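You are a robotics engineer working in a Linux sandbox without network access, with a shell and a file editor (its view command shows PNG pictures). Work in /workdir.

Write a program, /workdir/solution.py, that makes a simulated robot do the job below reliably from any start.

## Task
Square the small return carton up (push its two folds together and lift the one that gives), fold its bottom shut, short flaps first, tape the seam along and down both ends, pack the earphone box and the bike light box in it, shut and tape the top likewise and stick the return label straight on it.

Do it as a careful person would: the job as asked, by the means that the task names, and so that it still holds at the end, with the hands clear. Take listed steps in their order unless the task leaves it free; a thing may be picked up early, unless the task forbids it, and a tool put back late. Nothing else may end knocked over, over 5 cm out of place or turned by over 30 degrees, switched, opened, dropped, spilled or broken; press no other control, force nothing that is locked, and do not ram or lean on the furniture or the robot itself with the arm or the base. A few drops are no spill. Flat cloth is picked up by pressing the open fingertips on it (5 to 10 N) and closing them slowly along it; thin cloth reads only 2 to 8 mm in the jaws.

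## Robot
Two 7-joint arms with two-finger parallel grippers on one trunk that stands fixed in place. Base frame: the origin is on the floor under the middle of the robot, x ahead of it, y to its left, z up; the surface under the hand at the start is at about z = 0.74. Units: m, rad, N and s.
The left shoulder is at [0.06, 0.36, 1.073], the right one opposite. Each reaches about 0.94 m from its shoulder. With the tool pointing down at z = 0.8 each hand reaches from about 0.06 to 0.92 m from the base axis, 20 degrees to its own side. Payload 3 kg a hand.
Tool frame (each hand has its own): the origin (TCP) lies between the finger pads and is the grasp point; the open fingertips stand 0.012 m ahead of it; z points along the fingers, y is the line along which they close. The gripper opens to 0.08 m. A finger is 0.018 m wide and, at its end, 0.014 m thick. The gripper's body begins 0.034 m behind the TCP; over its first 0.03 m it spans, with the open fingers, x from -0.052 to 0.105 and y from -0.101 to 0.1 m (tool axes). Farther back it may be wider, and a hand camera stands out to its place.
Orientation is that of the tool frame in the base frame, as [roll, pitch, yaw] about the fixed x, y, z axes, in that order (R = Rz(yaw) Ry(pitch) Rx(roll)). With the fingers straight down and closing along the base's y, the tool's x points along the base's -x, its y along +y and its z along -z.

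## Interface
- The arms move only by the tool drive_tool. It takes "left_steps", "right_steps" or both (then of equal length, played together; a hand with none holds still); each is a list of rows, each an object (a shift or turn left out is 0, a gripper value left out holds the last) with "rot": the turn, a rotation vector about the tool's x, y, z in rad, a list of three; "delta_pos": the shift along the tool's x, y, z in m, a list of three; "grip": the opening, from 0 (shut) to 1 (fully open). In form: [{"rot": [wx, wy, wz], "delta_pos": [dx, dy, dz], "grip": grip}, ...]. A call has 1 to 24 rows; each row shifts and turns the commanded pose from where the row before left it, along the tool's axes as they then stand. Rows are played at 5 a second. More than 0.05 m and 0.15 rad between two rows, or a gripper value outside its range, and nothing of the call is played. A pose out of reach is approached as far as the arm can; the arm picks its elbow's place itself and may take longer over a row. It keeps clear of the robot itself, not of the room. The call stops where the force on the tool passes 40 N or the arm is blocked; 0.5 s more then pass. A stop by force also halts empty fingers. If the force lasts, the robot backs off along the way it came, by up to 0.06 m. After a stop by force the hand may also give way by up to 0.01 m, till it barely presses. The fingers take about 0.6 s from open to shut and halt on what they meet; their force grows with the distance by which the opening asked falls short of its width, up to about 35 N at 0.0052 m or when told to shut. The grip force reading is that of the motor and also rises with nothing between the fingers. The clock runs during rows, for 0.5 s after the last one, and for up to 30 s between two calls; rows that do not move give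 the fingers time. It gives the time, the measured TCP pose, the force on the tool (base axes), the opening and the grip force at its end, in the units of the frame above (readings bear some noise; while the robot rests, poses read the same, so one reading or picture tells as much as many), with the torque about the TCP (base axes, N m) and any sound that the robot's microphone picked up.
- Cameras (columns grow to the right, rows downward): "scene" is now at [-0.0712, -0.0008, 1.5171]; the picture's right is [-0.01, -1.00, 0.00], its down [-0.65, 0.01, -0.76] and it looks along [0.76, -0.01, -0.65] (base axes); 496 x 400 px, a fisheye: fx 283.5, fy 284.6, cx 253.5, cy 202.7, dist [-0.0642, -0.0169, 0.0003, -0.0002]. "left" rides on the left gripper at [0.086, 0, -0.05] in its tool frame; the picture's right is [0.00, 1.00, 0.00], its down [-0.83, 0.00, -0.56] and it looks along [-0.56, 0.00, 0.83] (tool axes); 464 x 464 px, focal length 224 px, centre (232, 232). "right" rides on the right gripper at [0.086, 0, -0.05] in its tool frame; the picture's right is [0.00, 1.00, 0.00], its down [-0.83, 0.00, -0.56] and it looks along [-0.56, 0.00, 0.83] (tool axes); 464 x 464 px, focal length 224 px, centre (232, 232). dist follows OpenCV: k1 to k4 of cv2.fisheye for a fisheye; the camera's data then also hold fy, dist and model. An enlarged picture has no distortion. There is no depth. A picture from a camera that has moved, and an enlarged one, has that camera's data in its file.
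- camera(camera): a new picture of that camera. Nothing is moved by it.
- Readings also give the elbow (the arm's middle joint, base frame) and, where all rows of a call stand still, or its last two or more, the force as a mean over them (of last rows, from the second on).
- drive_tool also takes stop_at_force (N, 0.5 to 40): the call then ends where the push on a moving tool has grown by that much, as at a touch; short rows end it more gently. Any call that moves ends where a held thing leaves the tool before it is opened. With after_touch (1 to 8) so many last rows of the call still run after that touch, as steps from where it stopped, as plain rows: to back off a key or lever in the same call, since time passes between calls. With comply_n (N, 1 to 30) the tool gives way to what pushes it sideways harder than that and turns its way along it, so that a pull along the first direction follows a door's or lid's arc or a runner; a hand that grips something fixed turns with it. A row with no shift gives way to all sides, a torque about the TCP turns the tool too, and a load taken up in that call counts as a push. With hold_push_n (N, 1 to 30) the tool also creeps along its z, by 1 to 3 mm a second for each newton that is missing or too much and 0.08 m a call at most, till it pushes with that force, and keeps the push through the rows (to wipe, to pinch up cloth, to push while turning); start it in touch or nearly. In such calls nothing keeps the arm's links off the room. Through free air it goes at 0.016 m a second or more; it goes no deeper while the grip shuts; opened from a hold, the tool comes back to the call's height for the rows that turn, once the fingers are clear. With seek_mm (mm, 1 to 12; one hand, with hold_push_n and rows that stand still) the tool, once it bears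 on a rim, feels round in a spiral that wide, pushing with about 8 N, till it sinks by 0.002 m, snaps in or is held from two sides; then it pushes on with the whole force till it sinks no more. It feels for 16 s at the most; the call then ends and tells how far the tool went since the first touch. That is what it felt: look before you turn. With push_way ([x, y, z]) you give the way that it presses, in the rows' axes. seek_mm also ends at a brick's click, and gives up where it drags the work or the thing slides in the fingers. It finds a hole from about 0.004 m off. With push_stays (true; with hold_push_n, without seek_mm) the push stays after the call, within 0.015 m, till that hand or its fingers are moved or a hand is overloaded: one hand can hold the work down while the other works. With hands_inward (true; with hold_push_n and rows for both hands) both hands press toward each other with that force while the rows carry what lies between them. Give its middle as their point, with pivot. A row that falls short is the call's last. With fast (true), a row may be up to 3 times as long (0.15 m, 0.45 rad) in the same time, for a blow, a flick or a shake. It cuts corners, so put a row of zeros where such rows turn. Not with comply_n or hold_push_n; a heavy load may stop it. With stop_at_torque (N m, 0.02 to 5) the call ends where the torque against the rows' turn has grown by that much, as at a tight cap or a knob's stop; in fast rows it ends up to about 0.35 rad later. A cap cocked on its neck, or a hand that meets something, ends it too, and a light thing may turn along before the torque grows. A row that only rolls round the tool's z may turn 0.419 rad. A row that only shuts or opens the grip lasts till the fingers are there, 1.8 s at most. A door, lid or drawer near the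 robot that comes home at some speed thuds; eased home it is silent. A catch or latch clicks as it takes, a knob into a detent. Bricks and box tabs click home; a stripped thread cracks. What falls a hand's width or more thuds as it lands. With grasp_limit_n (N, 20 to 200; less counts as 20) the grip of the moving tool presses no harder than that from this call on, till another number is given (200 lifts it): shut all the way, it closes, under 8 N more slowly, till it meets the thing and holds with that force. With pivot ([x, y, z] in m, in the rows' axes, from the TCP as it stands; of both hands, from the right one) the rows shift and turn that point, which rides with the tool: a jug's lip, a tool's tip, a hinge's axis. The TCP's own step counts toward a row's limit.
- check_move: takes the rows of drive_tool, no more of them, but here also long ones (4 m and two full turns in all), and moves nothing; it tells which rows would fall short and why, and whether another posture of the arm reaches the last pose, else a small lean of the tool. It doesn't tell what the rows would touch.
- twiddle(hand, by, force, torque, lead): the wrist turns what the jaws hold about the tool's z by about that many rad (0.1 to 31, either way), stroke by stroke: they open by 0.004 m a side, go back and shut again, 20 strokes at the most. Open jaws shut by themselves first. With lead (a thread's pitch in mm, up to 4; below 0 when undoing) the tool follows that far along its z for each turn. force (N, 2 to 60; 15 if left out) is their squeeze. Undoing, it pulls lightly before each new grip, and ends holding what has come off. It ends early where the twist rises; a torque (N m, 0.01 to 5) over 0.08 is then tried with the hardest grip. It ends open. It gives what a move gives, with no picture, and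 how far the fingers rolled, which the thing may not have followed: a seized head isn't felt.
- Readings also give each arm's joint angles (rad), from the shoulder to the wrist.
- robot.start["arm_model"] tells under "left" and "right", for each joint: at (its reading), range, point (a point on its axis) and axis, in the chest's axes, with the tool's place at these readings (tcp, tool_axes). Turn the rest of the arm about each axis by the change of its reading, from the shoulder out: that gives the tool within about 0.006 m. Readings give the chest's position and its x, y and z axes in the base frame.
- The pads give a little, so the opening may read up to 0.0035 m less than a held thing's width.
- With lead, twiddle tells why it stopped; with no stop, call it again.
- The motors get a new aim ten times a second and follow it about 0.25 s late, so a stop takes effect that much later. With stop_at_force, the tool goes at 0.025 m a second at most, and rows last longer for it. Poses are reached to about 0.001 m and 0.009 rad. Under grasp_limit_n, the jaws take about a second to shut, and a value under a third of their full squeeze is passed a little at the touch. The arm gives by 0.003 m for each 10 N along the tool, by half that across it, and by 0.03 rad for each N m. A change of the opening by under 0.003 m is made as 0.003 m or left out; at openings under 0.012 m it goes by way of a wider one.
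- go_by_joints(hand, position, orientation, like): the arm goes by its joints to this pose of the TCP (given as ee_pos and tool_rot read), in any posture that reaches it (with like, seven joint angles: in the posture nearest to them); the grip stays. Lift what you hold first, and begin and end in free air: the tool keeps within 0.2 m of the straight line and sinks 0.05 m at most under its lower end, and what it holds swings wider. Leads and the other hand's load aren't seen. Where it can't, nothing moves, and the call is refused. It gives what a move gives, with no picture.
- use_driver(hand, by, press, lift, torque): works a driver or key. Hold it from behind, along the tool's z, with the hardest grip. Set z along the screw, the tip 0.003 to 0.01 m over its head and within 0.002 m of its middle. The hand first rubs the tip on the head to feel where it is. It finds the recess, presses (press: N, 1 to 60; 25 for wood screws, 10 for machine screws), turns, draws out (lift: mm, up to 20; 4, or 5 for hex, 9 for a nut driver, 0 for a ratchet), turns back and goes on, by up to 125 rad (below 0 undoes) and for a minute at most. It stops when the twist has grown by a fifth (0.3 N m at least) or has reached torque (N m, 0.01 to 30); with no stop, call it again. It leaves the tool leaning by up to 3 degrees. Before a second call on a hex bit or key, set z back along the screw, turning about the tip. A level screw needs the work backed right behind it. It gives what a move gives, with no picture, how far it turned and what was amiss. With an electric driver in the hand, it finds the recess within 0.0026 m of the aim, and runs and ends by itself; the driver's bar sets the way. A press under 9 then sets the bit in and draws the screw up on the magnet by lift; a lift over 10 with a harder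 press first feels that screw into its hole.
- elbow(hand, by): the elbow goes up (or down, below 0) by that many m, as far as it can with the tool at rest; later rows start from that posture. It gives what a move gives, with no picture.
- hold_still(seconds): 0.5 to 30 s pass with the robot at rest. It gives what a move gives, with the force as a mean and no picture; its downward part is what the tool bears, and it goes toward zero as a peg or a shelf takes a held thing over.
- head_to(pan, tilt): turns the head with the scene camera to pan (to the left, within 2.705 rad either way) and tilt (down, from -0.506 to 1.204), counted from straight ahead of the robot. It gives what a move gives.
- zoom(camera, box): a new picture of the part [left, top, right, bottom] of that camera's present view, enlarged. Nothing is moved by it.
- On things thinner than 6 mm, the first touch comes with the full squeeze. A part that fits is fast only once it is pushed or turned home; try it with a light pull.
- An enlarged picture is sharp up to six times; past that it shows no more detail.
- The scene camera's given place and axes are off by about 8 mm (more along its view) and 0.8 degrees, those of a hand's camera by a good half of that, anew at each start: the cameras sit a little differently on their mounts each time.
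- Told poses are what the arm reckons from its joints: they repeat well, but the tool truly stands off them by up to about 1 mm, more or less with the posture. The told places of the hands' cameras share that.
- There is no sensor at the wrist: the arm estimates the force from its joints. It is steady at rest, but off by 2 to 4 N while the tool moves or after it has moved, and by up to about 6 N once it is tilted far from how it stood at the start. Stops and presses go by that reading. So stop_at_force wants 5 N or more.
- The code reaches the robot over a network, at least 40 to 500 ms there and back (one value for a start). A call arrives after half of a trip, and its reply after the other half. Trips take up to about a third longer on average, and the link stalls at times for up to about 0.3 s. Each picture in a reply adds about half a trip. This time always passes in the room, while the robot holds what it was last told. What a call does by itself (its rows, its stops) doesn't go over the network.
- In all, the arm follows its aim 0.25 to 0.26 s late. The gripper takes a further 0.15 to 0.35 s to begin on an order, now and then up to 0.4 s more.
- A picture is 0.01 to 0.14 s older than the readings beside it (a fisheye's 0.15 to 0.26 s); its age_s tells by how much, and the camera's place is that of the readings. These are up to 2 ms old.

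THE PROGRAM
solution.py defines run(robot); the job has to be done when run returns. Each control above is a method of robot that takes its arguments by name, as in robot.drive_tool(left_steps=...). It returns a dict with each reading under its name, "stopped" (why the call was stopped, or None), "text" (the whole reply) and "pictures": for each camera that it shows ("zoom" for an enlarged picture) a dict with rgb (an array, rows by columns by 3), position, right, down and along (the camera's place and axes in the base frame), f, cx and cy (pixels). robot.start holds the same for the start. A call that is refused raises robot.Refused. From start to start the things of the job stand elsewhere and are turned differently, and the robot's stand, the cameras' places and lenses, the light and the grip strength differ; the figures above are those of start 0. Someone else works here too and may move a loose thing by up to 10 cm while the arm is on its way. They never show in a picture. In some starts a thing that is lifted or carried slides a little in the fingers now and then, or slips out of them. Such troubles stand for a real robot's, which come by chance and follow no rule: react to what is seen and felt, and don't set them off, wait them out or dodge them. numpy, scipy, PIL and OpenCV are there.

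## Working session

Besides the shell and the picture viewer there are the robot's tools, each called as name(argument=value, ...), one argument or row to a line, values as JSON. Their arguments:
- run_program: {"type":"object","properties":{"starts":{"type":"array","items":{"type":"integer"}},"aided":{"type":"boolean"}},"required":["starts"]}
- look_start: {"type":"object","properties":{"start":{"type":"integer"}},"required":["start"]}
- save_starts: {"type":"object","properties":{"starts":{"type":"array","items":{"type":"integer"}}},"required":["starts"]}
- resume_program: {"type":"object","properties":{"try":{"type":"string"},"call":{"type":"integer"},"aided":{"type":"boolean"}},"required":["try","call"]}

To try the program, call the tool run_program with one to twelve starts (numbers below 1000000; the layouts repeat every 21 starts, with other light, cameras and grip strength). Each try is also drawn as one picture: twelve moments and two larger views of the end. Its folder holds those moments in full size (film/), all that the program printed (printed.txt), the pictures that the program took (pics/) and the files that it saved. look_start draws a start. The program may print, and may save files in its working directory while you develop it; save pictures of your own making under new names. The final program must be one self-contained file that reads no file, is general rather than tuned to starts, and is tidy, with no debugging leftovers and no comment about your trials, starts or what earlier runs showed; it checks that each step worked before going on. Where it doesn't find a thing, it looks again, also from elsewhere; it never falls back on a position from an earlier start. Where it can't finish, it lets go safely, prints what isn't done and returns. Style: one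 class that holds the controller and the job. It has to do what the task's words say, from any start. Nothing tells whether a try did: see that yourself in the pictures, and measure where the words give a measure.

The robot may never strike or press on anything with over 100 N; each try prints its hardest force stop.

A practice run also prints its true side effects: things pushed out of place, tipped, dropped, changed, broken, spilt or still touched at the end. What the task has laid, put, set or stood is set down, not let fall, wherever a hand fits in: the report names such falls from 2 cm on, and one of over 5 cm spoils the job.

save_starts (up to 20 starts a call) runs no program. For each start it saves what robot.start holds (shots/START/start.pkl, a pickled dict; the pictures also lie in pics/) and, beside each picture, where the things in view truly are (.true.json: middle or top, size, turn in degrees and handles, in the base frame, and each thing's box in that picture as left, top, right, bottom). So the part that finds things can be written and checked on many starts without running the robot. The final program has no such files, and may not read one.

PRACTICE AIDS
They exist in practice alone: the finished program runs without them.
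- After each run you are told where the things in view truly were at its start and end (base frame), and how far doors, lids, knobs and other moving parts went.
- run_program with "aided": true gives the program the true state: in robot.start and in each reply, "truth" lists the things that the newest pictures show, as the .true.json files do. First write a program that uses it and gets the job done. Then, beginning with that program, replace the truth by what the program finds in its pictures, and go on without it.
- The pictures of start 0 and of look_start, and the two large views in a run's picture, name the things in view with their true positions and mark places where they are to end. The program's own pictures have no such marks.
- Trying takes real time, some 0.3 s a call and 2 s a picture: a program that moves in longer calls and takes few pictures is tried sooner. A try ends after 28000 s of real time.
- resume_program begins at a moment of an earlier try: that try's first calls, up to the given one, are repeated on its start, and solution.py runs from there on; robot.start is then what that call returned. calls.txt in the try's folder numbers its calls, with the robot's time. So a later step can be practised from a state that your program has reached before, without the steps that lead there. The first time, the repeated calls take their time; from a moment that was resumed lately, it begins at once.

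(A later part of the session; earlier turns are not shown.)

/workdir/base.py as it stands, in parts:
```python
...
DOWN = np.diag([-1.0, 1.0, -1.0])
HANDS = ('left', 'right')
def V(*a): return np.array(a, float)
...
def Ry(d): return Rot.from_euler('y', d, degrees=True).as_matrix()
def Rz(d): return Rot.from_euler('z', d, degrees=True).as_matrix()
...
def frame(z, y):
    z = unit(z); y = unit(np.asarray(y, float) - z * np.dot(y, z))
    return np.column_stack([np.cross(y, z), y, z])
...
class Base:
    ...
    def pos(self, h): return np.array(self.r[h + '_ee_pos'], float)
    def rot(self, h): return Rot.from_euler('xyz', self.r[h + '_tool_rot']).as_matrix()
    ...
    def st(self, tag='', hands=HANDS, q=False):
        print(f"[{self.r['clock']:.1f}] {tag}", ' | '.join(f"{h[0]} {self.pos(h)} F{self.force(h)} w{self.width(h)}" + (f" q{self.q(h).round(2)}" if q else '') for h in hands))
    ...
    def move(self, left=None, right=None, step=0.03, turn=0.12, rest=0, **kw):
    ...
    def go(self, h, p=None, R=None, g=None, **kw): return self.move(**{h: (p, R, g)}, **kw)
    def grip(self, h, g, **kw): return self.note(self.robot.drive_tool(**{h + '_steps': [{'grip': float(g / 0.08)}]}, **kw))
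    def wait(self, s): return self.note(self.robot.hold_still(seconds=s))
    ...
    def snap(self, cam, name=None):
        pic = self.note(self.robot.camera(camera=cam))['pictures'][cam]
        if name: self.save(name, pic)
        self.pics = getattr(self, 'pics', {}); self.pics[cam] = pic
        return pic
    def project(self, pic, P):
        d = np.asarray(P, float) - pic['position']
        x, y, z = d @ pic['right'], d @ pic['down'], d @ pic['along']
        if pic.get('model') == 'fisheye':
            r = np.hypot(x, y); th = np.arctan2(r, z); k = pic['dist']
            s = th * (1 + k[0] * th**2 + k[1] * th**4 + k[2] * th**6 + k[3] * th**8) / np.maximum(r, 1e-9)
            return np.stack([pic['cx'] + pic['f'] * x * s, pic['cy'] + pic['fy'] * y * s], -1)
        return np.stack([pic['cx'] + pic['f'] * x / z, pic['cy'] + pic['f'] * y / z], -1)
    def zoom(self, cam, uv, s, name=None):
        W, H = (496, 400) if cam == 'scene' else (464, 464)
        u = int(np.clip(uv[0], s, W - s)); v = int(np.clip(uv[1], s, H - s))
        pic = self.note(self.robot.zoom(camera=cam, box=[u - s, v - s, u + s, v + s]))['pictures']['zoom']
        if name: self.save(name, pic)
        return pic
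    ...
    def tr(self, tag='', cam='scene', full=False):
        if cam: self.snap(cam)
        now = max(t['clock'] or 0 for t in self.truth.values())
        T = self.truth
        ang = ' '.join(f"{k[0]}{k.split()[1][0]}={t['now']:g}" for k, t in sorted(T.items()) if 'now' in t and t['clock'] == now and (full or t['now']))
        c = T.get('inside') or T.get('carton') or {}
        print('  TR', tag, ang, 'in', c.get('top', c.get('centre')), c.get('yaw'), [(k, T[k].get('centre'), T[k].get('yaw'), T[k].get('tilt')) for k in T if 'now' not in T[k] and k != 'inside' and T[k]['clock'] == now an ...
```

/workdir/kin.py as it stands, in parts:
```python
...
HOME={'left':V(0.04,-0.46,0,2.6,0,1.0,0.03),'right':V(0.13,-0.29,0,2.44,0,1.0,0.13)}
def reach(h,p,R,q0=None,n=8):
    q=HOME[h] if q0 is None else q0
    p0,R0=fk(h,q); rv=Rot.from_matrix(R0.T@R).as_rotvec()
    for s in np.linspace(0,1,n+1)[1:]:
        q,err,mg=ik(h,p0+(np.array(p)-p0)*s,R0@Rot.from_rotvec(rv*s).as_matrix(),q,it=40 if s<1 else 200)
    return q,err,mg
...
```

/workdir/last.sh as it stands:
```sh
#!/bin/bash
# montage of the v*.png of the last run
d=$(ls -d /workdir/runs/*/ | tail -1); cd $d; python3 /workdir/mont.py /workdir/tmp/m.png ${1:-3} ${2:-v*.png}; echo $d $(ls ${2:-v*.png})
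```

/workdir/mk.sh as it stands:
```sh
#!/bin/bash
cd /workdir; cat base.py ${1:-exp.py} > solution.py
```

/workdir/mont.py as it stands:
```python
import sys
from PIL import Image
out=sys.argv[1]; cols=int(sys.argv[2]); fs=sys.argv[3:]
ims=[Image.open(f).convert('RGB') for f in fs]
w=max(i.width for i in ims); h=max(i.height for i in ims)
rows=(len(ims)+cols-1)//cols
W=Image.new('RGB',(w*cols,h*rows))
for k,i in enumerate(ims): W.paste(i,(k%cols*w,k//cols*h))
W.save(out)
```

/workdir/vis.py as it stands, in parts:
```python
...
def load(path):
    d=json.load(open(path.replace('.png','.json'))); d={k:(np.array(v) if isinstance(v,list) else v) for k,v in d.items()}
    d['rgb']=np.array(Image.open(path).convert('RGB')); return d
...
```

View /workdir/tmp/m.png

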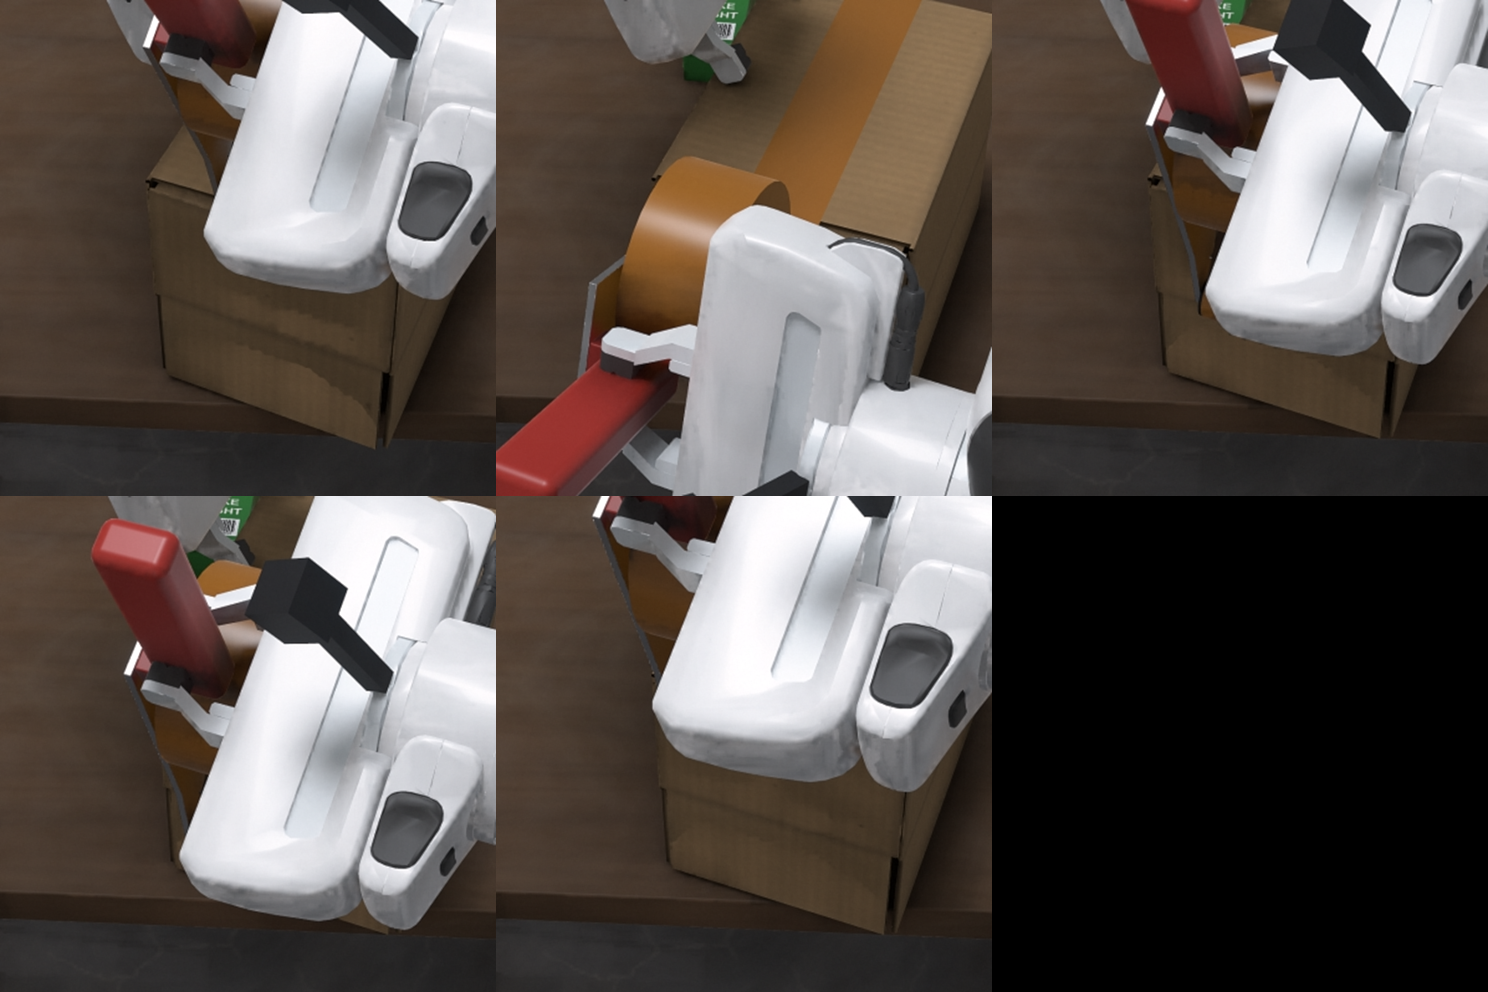

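```bash
cd /workdir
tail -2 runs/032_start3/calls.txt
cat > tmp/k2.py <<'E'
import sys; sys.path.insert(0,'/workdir')
from kin import *
def clamp(s,c,yaw,th,zc,gap,e=None):
    if e is None: e=np.interp(th,[0,90,180],[45,0,-30])
    er=np.radians(e)
    R=frame([0,-s*np.cos(er),-np.sin(er)],[s,0,0])
    p=V(0,s*(0.0785+gap+0.012*np.cos(er)+0.009*abs(np.sin(er))),0.012*np.sin(er)+0.009*np.sign(e)*(1-np.cos(er)))
    F=Rz(yaw)@Ry(th)
    return V(c[0],c[1],zc)+F@p,F@R
for c,yaw in [((0.665,-0.02),-18),((0.665,0.06),-18),((0.665,0.06),-5)]:
  for h,s in (('left',1),('right',-1)):
    q=HOME[h]; print(h,c,yaw)
    for th,z in [(0,0.95),(0,0.844),(0,0.92),(30,.92),(60,.92),(90,.92),(120,.92),(150,.92),(180,.92),(180,.811)]:
        q,err,mg=reach(h,*clamp(s,c,yaw,th,z,0),q,n=8 if th==0 else 3); print(th,z,q.round(2),round(err,4),round(mg,2))
E
python3 tmp/k2.py
```

```text
229 422.0 s camera
230 422.2 s zoom
left (0.665, -0.02) -18
0 0.95 [ 0.3   0.62 -0.05  1.54  0.89  1.22 -2.06] 0.0 1.11
0 0.844 [ 0.29  0.79 -0.03  1.52  0.94  1.11 -2.18] 0.0 0.94
0 0.92 [ 0.29  0.67 -0.05  1.54  0.9   1.19 -2.1 ] 0.0 1.06
30 0.92 [ 0.17  0.97  0.01  1.12  0.97  1.67 -1.63] 0.0 0.76
60 0.92 [ 0.09  1.1   0.07  1.06  1.17  1.81 -1.16] 0.0 0.63
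90 0.92 [ 0.06  0.96  0.09  1.37  1.37  1.67 -0.76] 0.0 0.76
120 0.92 [ 0.09  0.82  0.06  1.57  1.46  1.49 -0.3 ] 0.0 0.9
150 0.92 [ 0.18  0.72 -0.01  1.63  1.38  1.34  0.26] 0.0 1.01
180 0.92 [ 0.27  0.75 -0.1   1.49  1.14  1.37  0.91] 0.0 0.98
180 0.811 [ 0.26  0.95 -0.08  1.41  1.18  1.31  0.8 ] 0.0 0.78
right (0.665, -0.02) -18
0 0.95 [ 0.36  0.27 -0.03  2.11  1.28  0.64 -1.96] 0.0 0.92
0 0.844 [ 0.33  0.5   0.01  2.05  1.5   0.59 -2.23] 0.0 0.98
0 0.92 [ 0.35  0.33 -0.02  2.1   1.35  0.62 -2.04] 0.0 0.93
30 0.92 [ 0.19  0.46 -0.02  1.99  1.43  1.1  -1.79] 0.0 1.04
60 0.92 [ 0.08  0.56  0.04  2.    1.66  1.34 -1.5 ] 0.0 1.04
90 0.92 [ 0.04  0.54  0.11  2.12  1.95  1.32 -1.15] 0.0 0.91
120 0.92 [ 0.04  0.46  0.16  2.2   2.11  1.15 -0.68] 0.0 0.75
150 0.92 [ 0.06  0.38  0.2   2.19  2.05  0.87 -0.07] 0.0 0.81
180 0.92 [0.08 0.37 0.21 2.12 1.63 0.75 0.77] 0.0 0.92
180 0.811 [0.08 0.62 0.2  2.03 1.75 0.75 0.54] 0.0 1.01
left (0.665, 0.06) -18
0 0.95 [ 0.24  0.58 -0.14  1.6   0.88  1.3  -2.16] 0.0 1.15
0 0.844 [ 0.23  0.75 -0.11  1.59  0.94  1.19 -2.28] 0.0 0.98
0 0.92 [ 0.24  0.62 -0.13  1.6   0.9   1.27 -2.2 ] 0.0 1.1
30 0.92 [ 0.11  0.93 -0.08  1.18  0.96  1.77 -1.72] 0.0 0.79
60 0.92 [ 0.02  1.07 -0.02  1.09  1.16  1.93 -1.22] 0.0 0.66
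90 0.92 [ 0.    0.95 -0.01  1.39  1.35  1.8  -0.79] 0.0 0.78
120 0.92 [ 0.05  0.81 -0.05  1.59  1.43  1.64 -0.32] 0.0 0.92
150 0.92 [ 0.14  0.71 -0.13  1.66  1.36  1.48  0.22] 0.0 1.02
180 0.92 [ 0.24  0.72 -0.21  1.53  1.13  1.49  0.83] 0.0 1.0
180 0.811 [ 0.22  0.93 -0.19  1.46  1.18  1.43  0.72] 0.0 0.8
right (0.665, 0.06) -18
0 0.95 [ 0.36  0.35  0.13  2.02  1.26  0.51 -1.86] 0.0 1.02
0 0.844 [ 0.33  0.57  0.18  1.95  1.48  0.44 -2.14] 0.0 1.02
0 0.92 [ 0.35  0.41  0.15  2.01  1.33  0.49 -1.94] 0.0 1.03
30 0.92 [ 0.18  0.52  0.17  1.92  1.46  0.94 -1.74] 0.0 1.11
60 0.92 [ 0.06  0.61  0.23  1.94  1.71  1.16 -1.5 ] 0.0 1.1
90 0.92 [ 0.    0.6   0.32  2.04  2.03  1.16 -1.2 ] 0.0 0.83
120 0.92 [-0.01  0.54  0.39  2.1   2.21  0.99 -0.76] 0.0 0.65
150 0.92 [-0.01  0.48  0.46  2.07  2.16  0.69 -0.16] 0.0 0.7
180 0.92 [-0.03  0.48  0.5   2.02  1.65  0.54  0.78] 0.0 1.02
180 0.811 [-0.    0.73  0.46  1.91  1.77  0.53  0.52] 0.0 1.0
left (0.665, 0.06) -5
0 0.95 [ 0.31  0.44 -0.18  1.84  1.02  1.1  -2.11] 0.0 1.2
0 0.844 [ 0.29  0.63 -0.14  1.81  1.12  1.01 -2.27] 0.0 1.1
0 0.92 [ 0.31  0.49 -0.17  1.84  1.05  1.07 -2.16] 0.0 1.2
30 0.92 [ 0.16  0.72 -0.14  1.55  1.11  1.55 -1.76] 0.0 1.0
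60 0.92 [ 0.06  0.84 -0.08  1.52  1.3   1.73 -1.34] 0.0 0.89
90 0.92 [ 0.04  0.76 -0.05  1.72  1.53  1.65 -0.92] 0.0 0.96
120 0.92 [ 0.08  0.65 -0.07  1.87  1.62  1.48 -0.43] 0.0 1.08
150 0.92 [ 0.16  0.55 -0.11  1.92  1.54  1.28  0.15] 0.0 1.12
180 0.92 [ 0.24  0.56 -0.17  1.81  1.26  1.26  0.83] 0.0 1.17
180 0.811 [ 0.22  0.78 -0.14  1.74  1.33  1.22  0.68] 0.0 0.95
right (0.665, 0.06) -5
0 0.95 [ 0.31  0.43  0.09  1.89  1.09  0.74 -1.9 ] 0.0 1.15
0 0.844 [ 0.29  0.63  0.13  1.84  1.21  0.65 -2.1 ] 0.0 1.1
0 0.92 [ 0.31  0.48  0.1   1.88  1.12  0.71 -1.96] 0.0 1.15
30 0.92 [ 0.16  0.64  0.13  1.71  1.22  1.16 -1.67] 0.0 1.08
60 0.92 [ 0.06  0.74  0.19  1.71  1.45  1.33 -1.36] 0.0 0.99
90 0.92 [ 0.01  0.7   0.26  1.86  1.73  1.27 -1.02] 0.0 1.02
120 0.92 [ 0.02  0.62  0.3   1.96  1.87  1.09 -0.56] 0.0 0.99
150 0.92 [0.06 0.54 0.3  1.97 1.8  0.86 0.07] 0.0 1.07
180 0.92 [0.13 0.53 0.25 1.89 1.39 0.82 0.9 ] 0.0 1.15
180 0.811 [0.13 0.76 0.25 1.8  1.47 0.78 0.72] 0.0 0.97
```

```bash
cd /workdir && cat > tmp/lay.py <<'E'
import json,numpy as np,cv2,glob
def rect(c,s,yaw):
    a=np.radians(yaw); R=np.array([[np.cos(a),-np.sin(a)],[np.sin(a),np.cos(a)]])
    return np.array([[-1,-1],[1,-1],[1,1],[-1,1]])*np.array(s[:2])/2@R.T+np.array(c[:2])
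ims=[]
for n in range(20):
    T={}
    for f in glob.glob(f'/workdir/shots/{n}/pics/*.true.json'):
        for t in json.load(open(f))['things']: T[t['name']]=t
    im=np.full((190,380,3),255,np.uint8)
    def px(P): P=np.atleast_2d(P); return np.column_stack([(0.63-P[:,1])*300,(1.08-P[:,0])*300]).round().astype(np.int32)
    for x in (0.5,0.6,0.7,0.8,0.9,1.0): cv2.line(im,tuple(px([x,0.63])[0]),tuple(px([x,-0.63])[0]),(225,225,225))
    for y in np.arange(-0.6,0.61,0.1): cv2.line(im,tuple(px([0.5,y])[0]),tuple(px([1.0,y])[0]),(225,225,225) if abs(y)>0.01 else (150,150,150))
    s=f'{n:2d}'
    for k,col in (('earphone box',(255,0,0)),('bike light box',(0,160,0)),('red tape gun',(0,0,255)),('label feeder',(0,0,0)),('return label',(128,128,128))):
        if k in T:
            t=T[k]; cv2.polylines(im,[px(rect(t['centre'],t['size'],t['yaw']))],True,col)
            if k!='return label': s+=f" {k[:4]} {t['centre'][0]:.2f} {t['centre'][1]:5.2f} {t['yaw']:4.0f}"
            if 'box' in k: s+=f" r{np.hypot(t['centre'][0]-.06,t['centre'][1]-.36):.2f}"
        else: s+=f' {k[:4]} --'
    w=T['small return carton back wall']; yaw=T['small return carton inside']['yaw']; a=np.radians(yaw)
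    c=np.array(w['centre'][:2])-0.075*np.array([np.cos(a),np.sin(a)])
    cv2.polylines(im,[px(rect(c,[0.37,0.246],yaw))],True,(0,120,200)); s+=f' flat {c[0]:.3f} {c[1]:.3f} {yaw}'
    cv2.putText(im,str(n),(3,15),0,0.5,(0,0,0)); cv2.rectangle(im,(0,0),(379,189),(0,0,0)); ims.append(im); print(s)
cv2.imwrite('/workdir/tmp/m.png',np.vstack([np.hstack(ims[i:i+4]) for i in range(0,20,4)]))
E
python3 tmp/lay.py
```

```text
 0 earp 0.65  0.23   72 r0.60 bike 0.83  0.20    5 r0.78 red  0.73 -0.35   -7 labe -- flat 0.702 -0.072 -75.0
 1 earp 0.61  0.44   65 r0.56 bike 0.64  0.56  -48 r0.61 red  -- labe -- flat 0.694 0.161 -62.0
 2 earp 0.63  0.41  -59 r0.57 bike 0.73  0.26  -91 r0.68 red  0.70 -0.26   11 labe -- flat 0.693 -0.003 -75.0
 3 earp 0.61  0.41   27 r0.55 bike 0.89  0.08  -93 r0.88 red  0.72 -0.26    0 labe 0.77 -0.42  -90 flat 0.695 0.030 -90.0
 4 earp 0.61  0.41  -32 r0.55 bike 0.80  0.47 -116 r0.75 red  0.74 -0.13   -5 labe 0.75 -0.35  -64 flat 0.682 0.146 -69.0
 5 earp 0.87  0.26   32 r0.82 bike 0.65  0.40  148 r0.60 red  -- labe -- flat 0.671 0.130 -83.0
 6 earp 0.64  0.39 -146 r0.58 bike 0.78  0.33  105 r0.72 red  0.71 -0.25    9 labe 0.66 -0.46  -55 flat 0.667 0.015 -88.0
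 7 earp 0.60  0.48  149 r0.55 bike 0.84  0.34  141 r0.79 red  0.72 -0.21    0 labe -- flat 0.673 0.069 -95.0
 8 earp 0.90  0.13  -43 r0.87 bike 0.77  0.45 -126 r0.72 red  0.76 -0.29    6 labe 0.81 -0.52  -82 flat 0.679 -0.000 -80.0
 9 earp 0.58  0.32  111 r0.53 bike 0.83  0.33  -40 r0.77 red  0.72 -0.31    0 labe 0.77 -0.47  -90 flat 0.695 -0.020 -90.0
10 earp 0.78  0.35   -1 r0.72 bike 0.92  0.30  164 r0.86 red  0.76 -0.25    4 labe 0.78 -0.48  -74 flat 0.706 0.034 -106.0
11 earp 0.71  0.31  180 r0.66 bike 0.81  0.39 -151 r0.75 red  0.72 -0.21   -1 labe 0.74 -0.43 -117 flat 0.695 0.031 -90.0
12 earp 0.70  0.41   88 r0.64 bike 0.90  0.31    0 r0.84 red  0.72 -0.21    0 labe 0.77 -0.38  -90 flat 0.695 0.080 -90.0
13 earp 0.71  0.36  -84 r0.65 bike 0.85  0.35   47 r0.79 red  0.88 -0.22    1 labe 0.72 -0.38  -73 flat 0.680 0.098 -95.0
14 earp 0.69  0.33 -177 r0.63 bike 0.84  0.40 -166 r0.78 red  0.77 -0.21    0 labe -- flat 0.745 0.080 -90.0
15 earp 0.69  0.42  -38 r0.63 bike 0.94  0.29  127 r0.88 red  -- labe -- flat 0.666 0.106 -85.0
16 earp 0.87  0.12   29 r0.85 bike 0.72  0.27  105 r0.67 red  0.75 -0.32   -4 labe 0.66 -0.50  -86 flat 0.682 -0.048 -71.0
17 earp 0.78  0.38  -17 r0.72 bike 0.66  0.38   41 r0.60 red  -- labe -- flat 0.681 0.116 -104.0
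18 earp 0.73  0.22 -105 r0.68 bike 0.81  0.45 -121 r0.76 red  0.79 -0.29    5 labe 0.73 -0.47 -100 flat 0.706 -0.042 -103.0
19 earp 0.67  0.40    8 r0.61 bike 0.89  0.08  125 r0.87 red  0.72 -0.26    0 labe 0.77 -0.42  -90 flat 0.695 0.030 -90.0
```

View /workdir/tmp/m.png

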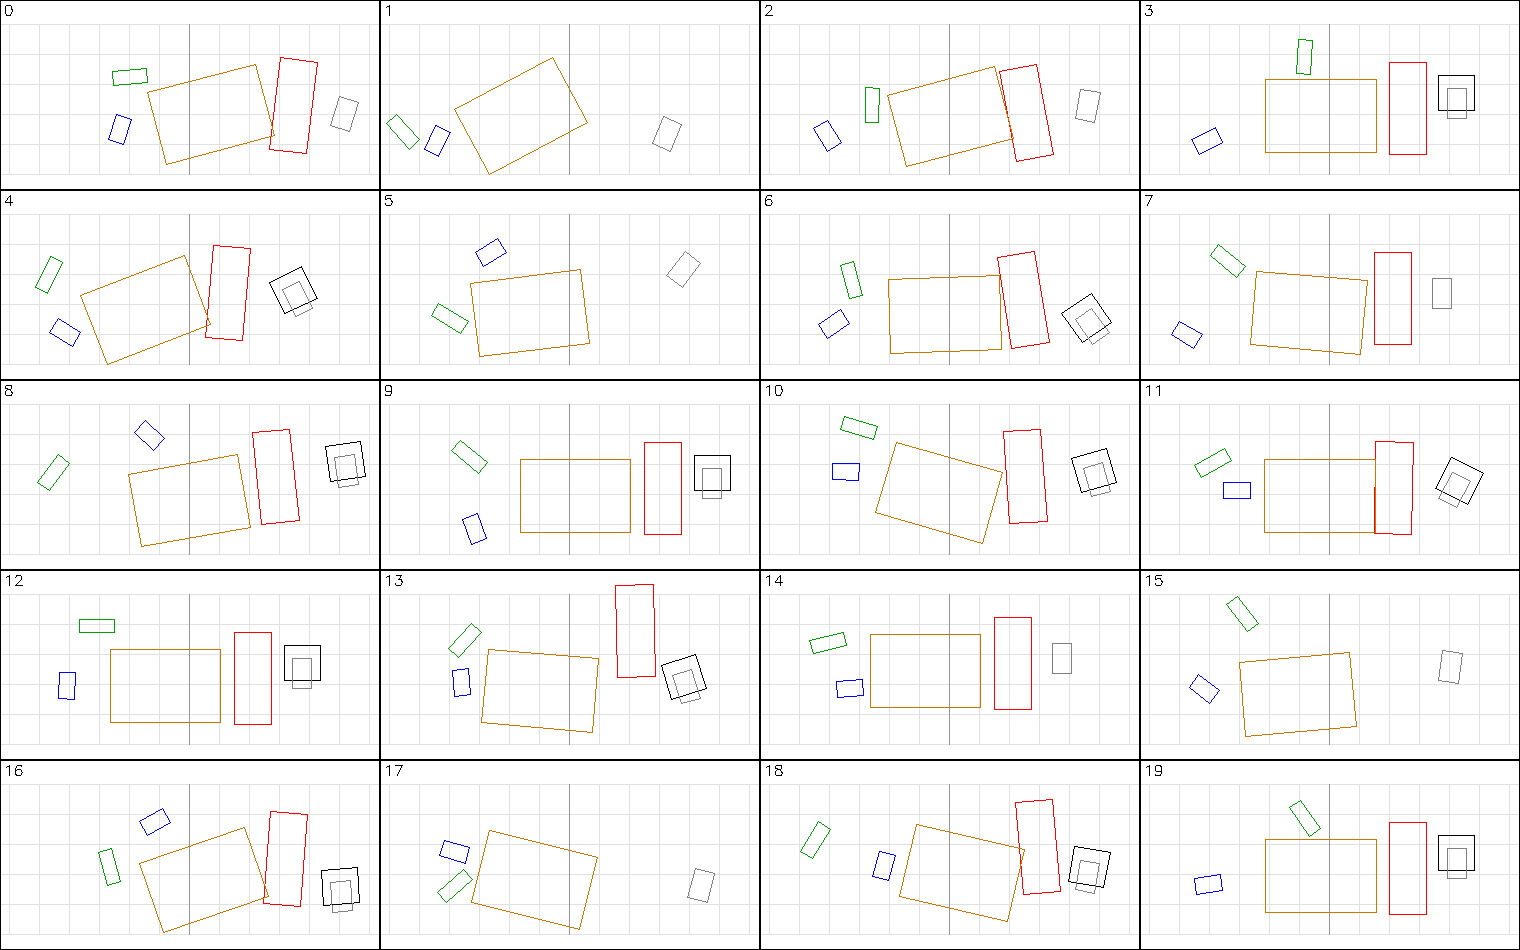

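```bash
cd /workdir
cat > exp.py <<'E'
ROLLER=V(-0.1935,-0.0345,-0.002)
HOME={'left':V(0.04,-0.46,0,2.6,0,1.0,0.03),'right':V(0.13,-0.29,0,2.44,0,1.0,0.13)}
def gunR(lam,yaw=0):
    return Rz(yaw)@Ry(-lam)@np.column_stack([V(0,0,1),V(1,0,0),V(0,1,0)])
def clamp(s,c,yaw,th,zc,gap,off=-0.02):
    e=np.interp(th,[0,90,180],[45,0,-30]); er=np.radians(e)
    R=frame([0,-s*np.cos(er),-np.sin(er)],[s,0,0])
    p=V(0,s*(0.0785+gap+0.012*np.cos(er)+0.008*abs(np.sin(er))),0.012*np.sin(er)+0.009*np.sign(e)*(1-np.cos(er))+off)
    F=Rz(yaw)@Ry(th)
    return V(c[0],c[1],zc)+F@p,F@R,0.08
def run(robot):
    b=Base(robot)
    b.wait(0.5); b.cmd={h:(b.pos(h),b.rot(h)) for h in HANDS}
    def where(near):
        b.snap('scene'); t=b.truth['inside']; y=t['yaw']; y=(y-near+90)%180-90+near
        print('  carton',t['top'],y); return V(*t['top'][:2],0),y
    b.move(left=(b.pos('left')+V(-0.03,0.08,0.1),),right=(V(0.55,-0.1,1.2),gunR(0,-17)))
    b.go('right',V(0.64,-0.29,1.1)); b.go('right',V(0.668,-0.279,0.95),DOWN); b.st(q=True)
    b.go('right',V(0.668,-0.279,0.79),step=0.02); b.go('right',V(0.668,-0.279,0.769),step=0.005,rest=1); b.st('gun down'); b.grip('right',0.05); b.go('right',V(0.668,-0.279,0.98))
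    c,yaw=where(-18); print(b.truth['red tape gun'])
    b.zoom('scene',b.project(b.pics['scene'],c+V(-0.05,0,0.88)),50,'taped')
    def both(th,z,gap,cc=None): return {h:clamp(s,c if cc is None else cc,yaw,th,z,gap) for h,s in (('left',1),('right',-1))}
    b.move(**both(0,0.98,0.04)); b.move(**both(0,0.864,0.012),rest=1); b.st(q=True)
    b.move(**both(0,0.864,-0.004),step=0.003,rest=2); b.st('clamp'); b.tr()
    c2=V(0.665,0.0,0)
    b.move(**both(0,0.94,-0.004,c2),step=0.01,rest=2); b.st('lift'); b.tr()
    for t0 in (0,60,120):
        w=[both(t,0.94,-0.004,c2) for t in range(t0+5,t0+61,5)]
        b.move(left=[x['left'] for x in w],right=[x['right'] for x in w],rest=2); b.st(str(t0+60)); b.snap('scene','flip'); b.tr(cam=None); print(b.truth.get('carton'))
    b.move(**both(180,0.80,-0.004,c2),step=0.015,rest=2); b.st('low')
    b.move(**both(180,0.790,-0.004,c2),step=0.003,rest=2); b.st('down')
    b.move(**both(180,0.790,0.015,c2),step=0.005); b.move(**both(180,0.97,0.06,c2)); b.st(q=True)
    c,yaw=where(-18); b.tr(full=True); b.snap('scene','up')
    C=Rz(yaw); zh=0.84
    def W(p,R,g=None): return (c+C@np.asarray(p,float),C@R,g)
    def spread(a,gap=0):
        q=np.radians(a); t=np.radians(np.interp(a,[0,90],[25,10])); r=0.055
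        R=frame([0,-np.sin(t),-np.cos(t)],[1,0,0])
        return W(V(0,0.075,zh)+r*V(0,np.sin(q),np.cos(q))+(0.002+gap)*V(0,-np.cos(q),np.sin(q))-R@V(0.009*np.cos(q),0,0.012*np.sin(q)),R,0.03)
    p,R,g=spread(0,0.02)
    b.move(left=(p+V(0,0,0.08),R,g),right=W(V(0,-0.0767,0.99),DOWN,0.05)); b.st(q=True)
    b.go('right',*W(V(0,-0.0767,0.90),DOWN)); b.grip('right',0); b.st('pinch')
    b.go('left',p,R,g,rest=1); b.snap('scene','pre')
    for a0 in (0,30,60):
        b.move(left=[spread(a) for a in range(a0,a0+36,5)],rest=2); b.st(str(a0+35)); b.tr()
    b.wait(6); b.go('left',b.cmd['left'][0]+V(0,0,0.13),step=0.02); b.grip('right',0.05); b.move(right=[W(V(0,-0.0767,0.99),DOWN),(V(0.55,-0.3,1.05),DOWN)])
    b.tr('spread',full=True); b.snap('scene','spread')
    e=b.truth['earphone box']; print(e)
    t=np.radians(16); R0=frame([0,np.sin(t),-np.cos(t)],[1,0,0]); ye=(e['yaw']+90)%180-90
    b.move(left=[(V(0.62,0.3,1.0),),(V(*e['centre'][:2],0.86),Rz(ye)@R0,0.08)]); b.go('left',V(*e['centre'][:2],0.7735),step=0.02,rest=1); b.grip('left',0,grasp_limit_n=20); b.st('box',q=True); print(b.r['left_finger_force'])
    c,yaw=where(-18); C=Rz(yaw)
    b.move(left=[(V(*e['centre'][:2],0.99),),W(V(0,0.012,0.99),R0)],rest=1); b.snap('left','above')
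    for z in (0.90,0.84,0.81,0.795,0.785):
        b.go('left',*W(V(0,0.012,z),R0),step=0.01,rest=2); b.st(str(z),hands=['left']); b.tr()
    b.snap('scene','in'); b.grip('left',0.075); b.go('left',*W(V(0,0.012,1.0),R0),step=0.015); b.snap('left','packed'); b.tr(full=True,cam=None)
E
./mk.sh
```

```text
(no output)
```

resume_program(
  try="032_start3",
  call=230,
  aided=true,
)

```text
start 3: the program ran to its end; ended at 523 s after 67 calls; force stops 1, the hardest at 45 N; side effects: none; picture: runs/033_start3/film.png
truly, at the start (base frame, m): earphone box middle [0.612, 0.407, 0.757], turned 27.0 degrees; small return carton inside top [0.653, 0.105, 0.818], turned -90.0 degrees; bike light box middle [0.892, 0.083, 0.76], turned -93.0 degrees; return label middle [0.738, -0.425, 0.815], turned -90.0 degrees; red tape gun middle [0.719, -0.262, 0.769], turned 0.0 degrees; small return carton back bottom flap middle [0.609, -0.045, 0.751], turned to 0.0 degrees (shut 90.0, open 0.0); small return carton back wall middle [0.695, -0.045, 0.751], turned to 178.0 degrees (shut 90.0, open 0.0); small return carton left bottom flap middle [0.613, 0.14, 0.748], turned to 0.0 degrees (shut 90.0, open 0.0); small return carton back top flap middle [0.781, -0.045, 0.751], turned to 0.0 degrees (shut 90.0, open 0.0); small return carton front bottom flap middle [0.609, 0.105, 0.742], turned to 0.0 degrees (shut 90.0, open 0.0); label feeder middle [0.771, -0.425, 0.777], turned -90.0 degrees; small return carton left wall middle [0.695, 0.14, 0.748], turned to 2.0 degrees (shut 90.0, open 0.0); small return carton left top flap middle [0.777, 0.14, 0.748], turned to 0.0 degrees (shut 90.0, open 0.0); small return carton front top flap middle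 [0.781, 0.105, 0.742], turned to 0.0 degrees (shut 90.0, open 0.0)
truly, at the end (base frame, m): small return carton middle [0.531, -0.024, 0.853], turned 66.0 degrees; earphone box middle [0.612, 0.407, 0.757], turned 27.0 degrees; small return carton inside top [0.6, 0.03, 0.855], turned 66.0 degrees; bike light box middle [0.892, 0.083, 0.76], turned -93.0 degrees; return label middle [0.738, -0.425, 0.815], turned -90.0 degrees; small return carton left wall middle [0.56, 0.044, 0.965], turned to 88.6 degrees (shut 90.0, open 0.0); small return carton left bottom flap middle [0.601, 0.026, 0.927], turned to 89.9 degrees (shut 90.0, open 0.0); small return carton back wall middle [0.592, 0.117, 0.854], turned to 91.4 degrees (shut 90.0, open 0.0); small return carton back bottom flap middle [0.621, 0.063, 0.853], turned to 90.2 degrees (shut 90.0, open 0.0); small return carton left top flap middle [0.485, 0.077, 0.965], turned to 0.0 degrees (shut 90.0, open 0.0); small return carton back top flap middle [0.513, 0.151, 0.854], turned to 1.4 degrees (shut 90.0, open 0.0); small return carton front bottom flap middle [0.59, -0.008, 0.854], turned to 90.2 degrees (shut 90.0, open 0.0); red tape gun middle [0.717, -0.261, 0.769], turned 0.0 degrees; small return carton right bottom flap middle [0.603, 0.031, 0.78], turned to 89.9 degrees (shut 90.0, open 0.0); label feeder middle [0.771, -0.425, 0.777], turned -90.0 degrees; small return carton front top flap middle [0.452, 0.011, 0.853], turned to 0.1 degrees (shut 90.0, open 0.0)
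truly, parts that move: small return carton back bottom flap turns from 90 (shut) to 0 (open) degrees: 0 at the start, 0 to 90.3 on the way, 90.2 at the end; small return carton back wall turns from 90 (shut) to 0 (open) degrees: 178 at the start, 91.4 to 178 on the way, 91.4 at the end; small return carton left bottom flap turns from 90 (shut) to 0 (open) degrees: 0 at the start, 0 to 90 on the way, 89.9 at the end; small return carton back top flap turns from 90 (shut) to 0 (open) degrees: 0 at the start, 0 to 1.4 on the way, 1.4 at the end; small return carton front bottom flap turns from 90 (shut) to 0 (open) degrees: 0 at the start, 0 to 90.3 on the way, 90.2 at the end; small return carton left wall turns from 90 (shut) to 0 (open) degrees: 2 at the start, 2 to 88.6 on the way, 88.6 at the end; small return carton left top flap turns from 90 (shut) to 0 (open) degrees: 0 at the start, 0 to 0 on the way, 0 at the end; small return carton front top flap turns from 90 (shut) to 0 (open) degrees: 0 at the start, -0.1 to 0.8 on the way, 0.1 at the end
0.6 -0.6] w0.0
  TR  bb=90.2 bt=1.4 bw=91.4 fb=90.2 ft=0.1 lb=89.9 lw=88.6 rb=89.9 rt=1.1 rw=88.6 in [0.595, 0.021, 0.981] -20.0 []
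  TR spread bb=90.2 bt=1.4 bw=91.4 fb=90.2 ft=0.1 lb=89.9 lt=0 lw=88.6 rb=89.9 rt=1.1 rw=88.6 in [0.595, 0.021, 0.981] -20.0 [('carton', [0.531, -0.024, 0.853], 66.0, 89), ('earphone box', [0.612, 0.407, 0.757], 27.0, 0), ('bike light box', [0.892, 0.083, 0.76], -93.0, 0), ('return label', [0.738, -0.425, 0.815], -90.0, 0), ('red tape gun', [0.717, -0.261, 0.769], 0.0, 0)]
{'name': 'earphone box', 'centre': [0.612, 0.407, 0.757], 'size': [0.054, 0.088, 0.034], 'yaw': 27.0, 'tilt': 0, 'foot_top_z': [0.74, 0.774], 'clock': 48}
    TEXT 501.2 ['left hand out of reach, approached as far as the arm can: row 3 (row 3: joint 7 at its end (1 is at the shoulder); short by 0.015 m and 0.0 rad)']
[505.6] box l [0.7207 0.1307 1.0021] F[-0.4  3.3  0.9] w0.0 q[ 1.01  0.68 -1.03  1.81  1.67  1.29  2.03] | r [ 0.5509 -0.2996  1.0513] F[0.9 1.7 0.4] w0.0499 q[-0.22 -0.14  0.34  2.28  0.06  1.    0.08]
18.2
  carton [0.595, 0.021, 0.981] -20.0
    TEXT 507.3 ['left hand out of reach, approached as far as the arm can: row 4 (row 4: joint 7 at its end (1 is at the shoulder); short by 0.015 m and 0.0 rad)']
[510.4] 0.9 l [0.721  0.1334 1.0048] F[-0.5  2.6  0.5] w0.0
  TR  bb=90.2 bt=1.4 bw=91.4 fb=90.2 ft=0.1 lb=89.9 lw=88.6 rb=89.9 rw=88.6 in [0.6, 0.03, 0.855] 66.0 []
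[512.8] 0.84 l [0.7177 0.0907 0.9627] F[0.5 3.4 1.5] w0.0
  TR  bb=90.2 bt=1.4 bw=91.4 fb=90.2 ft=0.1 lb=89.9 lw=88.6 rb=89.9 rt=1.1 rw=88.6 in [0.6, 0.03, 0.855] 66.0 []
[514.5] 0.81 l [0.7166 0.0694 0.9408] F[-0.7  4.   1.1] w0.0
  TR  bb=90.2 bt=1.4 bw=91.4 fb=90.2 ft=0.1 lb=89.9 lw=88.6 rb=89.9 rt=1.1 rw=88.6 in [0.6, 0.03, 0.855] 66.0 []
[516.1] 0.795 l [0.7162 0.0587 0.9307] F[-0.5  4.3  2.2] w0.0
  TR  bb=90.2 bt=1.4 bw=91.4 fb=90.2 ft=0.1 lb=89.9 lw=88.6 rb=89.9 rt=1.1 rw=88.6 in [0.6, 0.03, 0.855] 66.0 []
[517.5] 0.785 l [0.7155 0.0519 0.9231] F[-1.1  2.7  1.8] w0.0
  TR  bb=90.2 bt=1.4 bw=91.4 fb=90.2 ft=0.1 lb=89.9 lw=88.6 rb=89.9 rt=1.1 rw=88.6 in [0.6, 0.03, 0.855] 66.0 []
  TR  bb=90.2 bt=1.4 bw=91.4 fb=90.2 ft=0.1 lb=89.9 lt=0 lw=88.6 rb=89.9 in [0.6, 0.03, 0.855] 66.0 [('carton', [0.531, -0.024, 0.853], 66.0, 89), ('earphone box', [0.612, 0.407, 0.757], 27.0, 0), ('bike light box', [0.892, 0.083, 0.76], -93.0, 0), ('return label', [0.738, -0.425, 0.815], -90.0, 0), ('red tape gun', [0.717, -0.261, 0.769], 0.0, 0), ('label feeder', [0.771, -0.425, 0.777], -90.0, 0)]
```

```bash
cd /workdir; ./last.sh 4; cut -c1-330 runs/033_start3/printed.txt | head -40
```

```text
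/workdir/runs/033_start3/ v01_taped.png v02_flip.png v03_flip.png v04_flip.png v05_up.png v06_pre.png v07_spread.png v08_above.png v09_in.png v10_packed.png
[432.2]  l [0.6499 0.1225 1.0233] F[-0.5  1.3  2.3] w0.0796 q[-0.12  0.36  0.42  1.78  0.43  1.1  -1.83] | r [ 0.6671 -0.2787  0.9495] F[ 0.  -0.9 -3.8] w0.0218 q[ 0.04  0.34  0.1   1.94 -0.04  0.87  0.16]
[436.2] gun down l [0.6499 0.1226 1.0233] F[-0.8  1.7  2.2] w0.0796 | r [ 0.6665 -0.2789  0.7693] F[ 2.2 -0.2  0.7] w0.0218
  carton [0.623, -0.006, 0.906] -17.0
{'name': 'red tape gun', 'centre': [0.717, -0.261, 0.769], 'size': [0.307, 0.125, 0.058], 'yaw': 0.0, 'tilt': 0, 'foot_top_z': [0.74, 0.798], 'handles': [[0.623, -0.279, 0.769]], 'clock': 10}
[444.9]  l [0.6525 0.0935 0.8487] F[0.8 3.3 2.2] w0.0796 q[-0.14  0.73  0.47  1.77  0.64  0.88 -2.11] | r [ 0.5908 -0.1069  0.8541] F[-0.1  0.1 -1.2] w0.08 q[-0.13  0.48  0.54  2.19  1.44  0.39 -2.3 ]
[447.1] clamp l [0.65   0.0829 0.8496] F[ 3.  10.8  1.8] w0.0796 | r [ 0.5955 -0.0956  0.8539] F[-3.  -9.7 -0.6] w0.08
  TR  bb=90.2 bt=0.1 bw=91.7 fb=90.2 ft=0.3 lb=89.9 lw=88.3 rb=89.9 rw=88.3 in [0.623, -0.007, 0.906] -17.0 []
[450.1] lift l [0.6899 0.0839 0.9254] F[-0.5  1.7  2. ] w0.0796 | r [ 0.6374 -0.0851  0.9303] F[ 0.2  0.2 -2.1] w0.08
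  TR  bb=90.2 bt=0.1 bw=91.7 fb=90.2 ft=0.3 lb=89.9 lw=88.3 rb=89.9 rw=88.3 in [0.628, 0.006, 0.906] -17.0 []
[453.7] 60 l [0.6787 0.0915 0.9277] F[3.2 7.6 5.5] w0.0796 | r [ 0.625  -0.0851  0.9317] F[ 0.3 -8.   0.6] w0.08
  TR  bb=90.2 bt=0.8 bw=91.7 fb=90.2 ft=-0.1 lb=89.9 lw=88.3 rb=89.9 rw=88.3 in [0.612, 0.015, 0.906] -17.0 []
{'name': 'small return carton', 'centre': [0.589, -0.058, 0.864], 'size': [0.22, 0.096, 0.004], 'yaw': -17.0, 'tilt': 90, 'foot_top_z': [0.816, 0.912], 'clock': 19}
[457.4] 120 l [0.6734 0.093  0.9454] F[ 2.4 10.9  1.1] w0.08 | r [ 0.6196 -0.0821  0.9505] F[-2.1 -9.  -1.9] w0.08
  TR  bb=90.2 bt=0.8 bw=91.7 fb=90.2 ft=0.1 lb=89.9 lw=88.3 rb=89.9 rw=88.3 in [0.579, 0.027, 0.941] -18.0 []
{'name': 'small return carton', 'centre': [0.543, -0.043, 0.901], 'size': [0.22, 0.096, 0.004], 'yaw': -18.0, 'tilt': 90, 'foot_top_z': [0.822, 0.98], 'clock': 21}
[461.1] 180 l [0.6917 0.0877 0.9621] F[0.5 8.6 1.8] w0.0796 | r [ 0.6375 -0.0889  0.9661] F[-2.4 -7.7 -2.6] w0.08
  TR  bb=90.2 bt=0.8 bw=91.7 fb=90.2 ft=0.1 lb=89.9 lw=88.3 rb=89.9 rw=88.3 in [0.595, 0.021, 0.981] -20.0 []
{'name': 'small return carton', 'centre': [0.543, -0.044, 0.953], 'size': [0.22, 0.096, 0.004], 'yaw': -20.0, 'tilt': 92, 'foot_top_z': [0.842, 1.065], 'clock': 23}
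[464.4] low l [0.6913 0.087  0.8244] F[-0.2  9.   9.2] w0.08 | r [ 0.6371 -0.0896  0.8267] F[-1.1 -8.9  0.5] w0.08
[466.2] down l [0.691  0.0872 0.8155] F[ 1.5  9.4 10.3] w0.0796 | r [ 0.6373 -0.0893  0.8196] F[-1.6 -8.4  8.4] w0.08
[469.8]  l [0.7086 0.1446 0.9921] F[0.  2.8 2.4] w0.0796 q[-0.1   0.66  0.24  1.49  0.89  1.39  1.02] | r [ 0.6191 -0.1462  0.9969] F[-0.1 -0.8 -1.5] w0.08 q[-0.52  0.22  0.75  2.22  1.4   0.74  0.93]
  carton [0.595, 0.021, 0.981] -20.0
  TR  bb=90.2 bt=1.4 bw=91.7 fb=90.2 ft=0.1 lb=89.9 lt=0 lw=88.3 rb=89.9 rt=1.1 rw=88.3 in [0.595, 0.021, 0.981] -20.0 [('carton', [0.548, -0.047, 0.853], 73.0, 88), ('earphone box', [0.612, 0.407, 0.757], 27.0, 0), ('bike light box', [0.892, 0.083, 0.76], -93.0, 0), ('return label', [0.738, -0.425, 0.815], -90.0, 0), ('red tape
    TEXT 474.9 ['left hand out of reach, approached as far as the arm can: row 1 (row 1: joint 7 at its end (1 is at the shoulder); short by 0.005 m and 0.105 rad)']
[474.9]  l [0.6672 0.1099 0.9848] F[-1.   2.3  1.2] w0.03 q[ 1.14  0.65 -1.1   1.9   1.54  1.34  2.07] | r [ 0.5938 -0.0987  0.9935] F[-0.1 -1.1 -1.1] w0.0499 q[-0.31  0.24  0.68  2.1   0.57  0.8   1.01]
   STOP 476.3 stopped in row 3 (right hand): the force on the tool passed its limit at 45 N (the readings are from after the stop); the commanded pose is now the measured one
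[477.9] pinch l [0.6673 0.1102 0.9848] F[-1.1  2.5  2. ] w0.03 | r [ 0.5889 -0.0574  0.9282] F[-0.2 -0.6 -1.7] w0.0
    TEXT 478.7 ['left hand out of reach, approached as far as the arm can: row 1 (row 1: joint 7 at its end (1 is at the shoulder); short by 0.018 m and 0.0 rad)']
    TEXT 479.8 ['left hand out of reach, approached as far as the arm can: row 1 (row 1: joint 7 at its end (1 is at the shoulder); short by 0.019 m and 0.0 rad)']
[479.8] 35 l [0.6719 0.1023 0.9832] F[-0.5  2.8  1.3] w0.03 | r [ 0.5889 -0.0573  0.9282] F[ 1.3  1.2 -0.8] w0.0
  TR  bb=90.2 bt=1.4 bw=91.4 fb=90.2 ft=0.1 lb=89.9 lw=88.6 rb=89.9 rt=1.1 rw=88.6 in [0.595, 0.021, 0.981] -20.0 []
[482.6] 65 l [0.6964 0.0876 0.9872] F[-1.9  2.6  1.3] w0.03 | r [ 0.5889 -0.0574  0.9282] F[1.7 0.3 0.2] w0.0
  TR  bb=90.2 bt=1.4 bw=91.4 fb=90.2 ft=0.1 lb=89.9 lw=88.6 rb=89.9 rt=1.1 rw=88.6 in [0.595, 0.021, 0.981] -20.0 []
[485.3] 95 l [0.714 0.065 0.979] F[-2.2  3.1  0.6] w0.03 | r [ 0.5889 -0.0575  0.9282] F[ 0.5  0.6 -0.6] w0.0
  TR  bb=90.2 bt=1.4 bw=91.4 fb=90.2 ft=0.1 lb=89.9 lw=88.6 rb=89.9 rt=1.1 rw=88.6 in [0.595, 0.021, 0.981] -20.0 []
  TR spread bb=90.2 bt=1.4 bw=91.4 fb=90.2 ft=0.1 lb=89.9 lt=0 lw=88.6 rb=89.9 rt=1.1 rw=88.6 in [0.595, 0.021, 0.981] -20.0 [('carton', [0.531, -0.024, 0.853], 66.0, 89), ('earphone box', [0.612, 0.407, 0.757], 27.0, 0), ('bike light box', [0.892, 0.083, 0.76], -93.0, 0), ('return label', [0.738, -0.425, 0.815], -90.0, 0), ('re
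{'name': 'earphone box', 'centre': [0.612, 0.407, 0.757], 'size': [0.054, 0.088, 0.034], 'yaw': 27.0, 'tilt': 0, 'foot_top_z': [0.74, 0.774], 'clock': 48}
    TEXT 501.2 ['left hand out of reach, approached as far as the arm can: row 3 (row 3: joint 7 at its end (1 is at the shoulder); short by 0.015 m and 0.0 rad)']
[505.6] box l [0.7207 0.1307 1.0021] F[-0.4  3.3  0.9] w0.0 q[ 1.01  0.68 -1.03  1.81  1.67  1.29  2.03] | r [ 0.5509 -0.2996  1.0513] F[0.9 1.7 0.4] w0.0499 q[-0.22 -0.14  0.34  2.28  0.06  1.    0.08]
18.2
```

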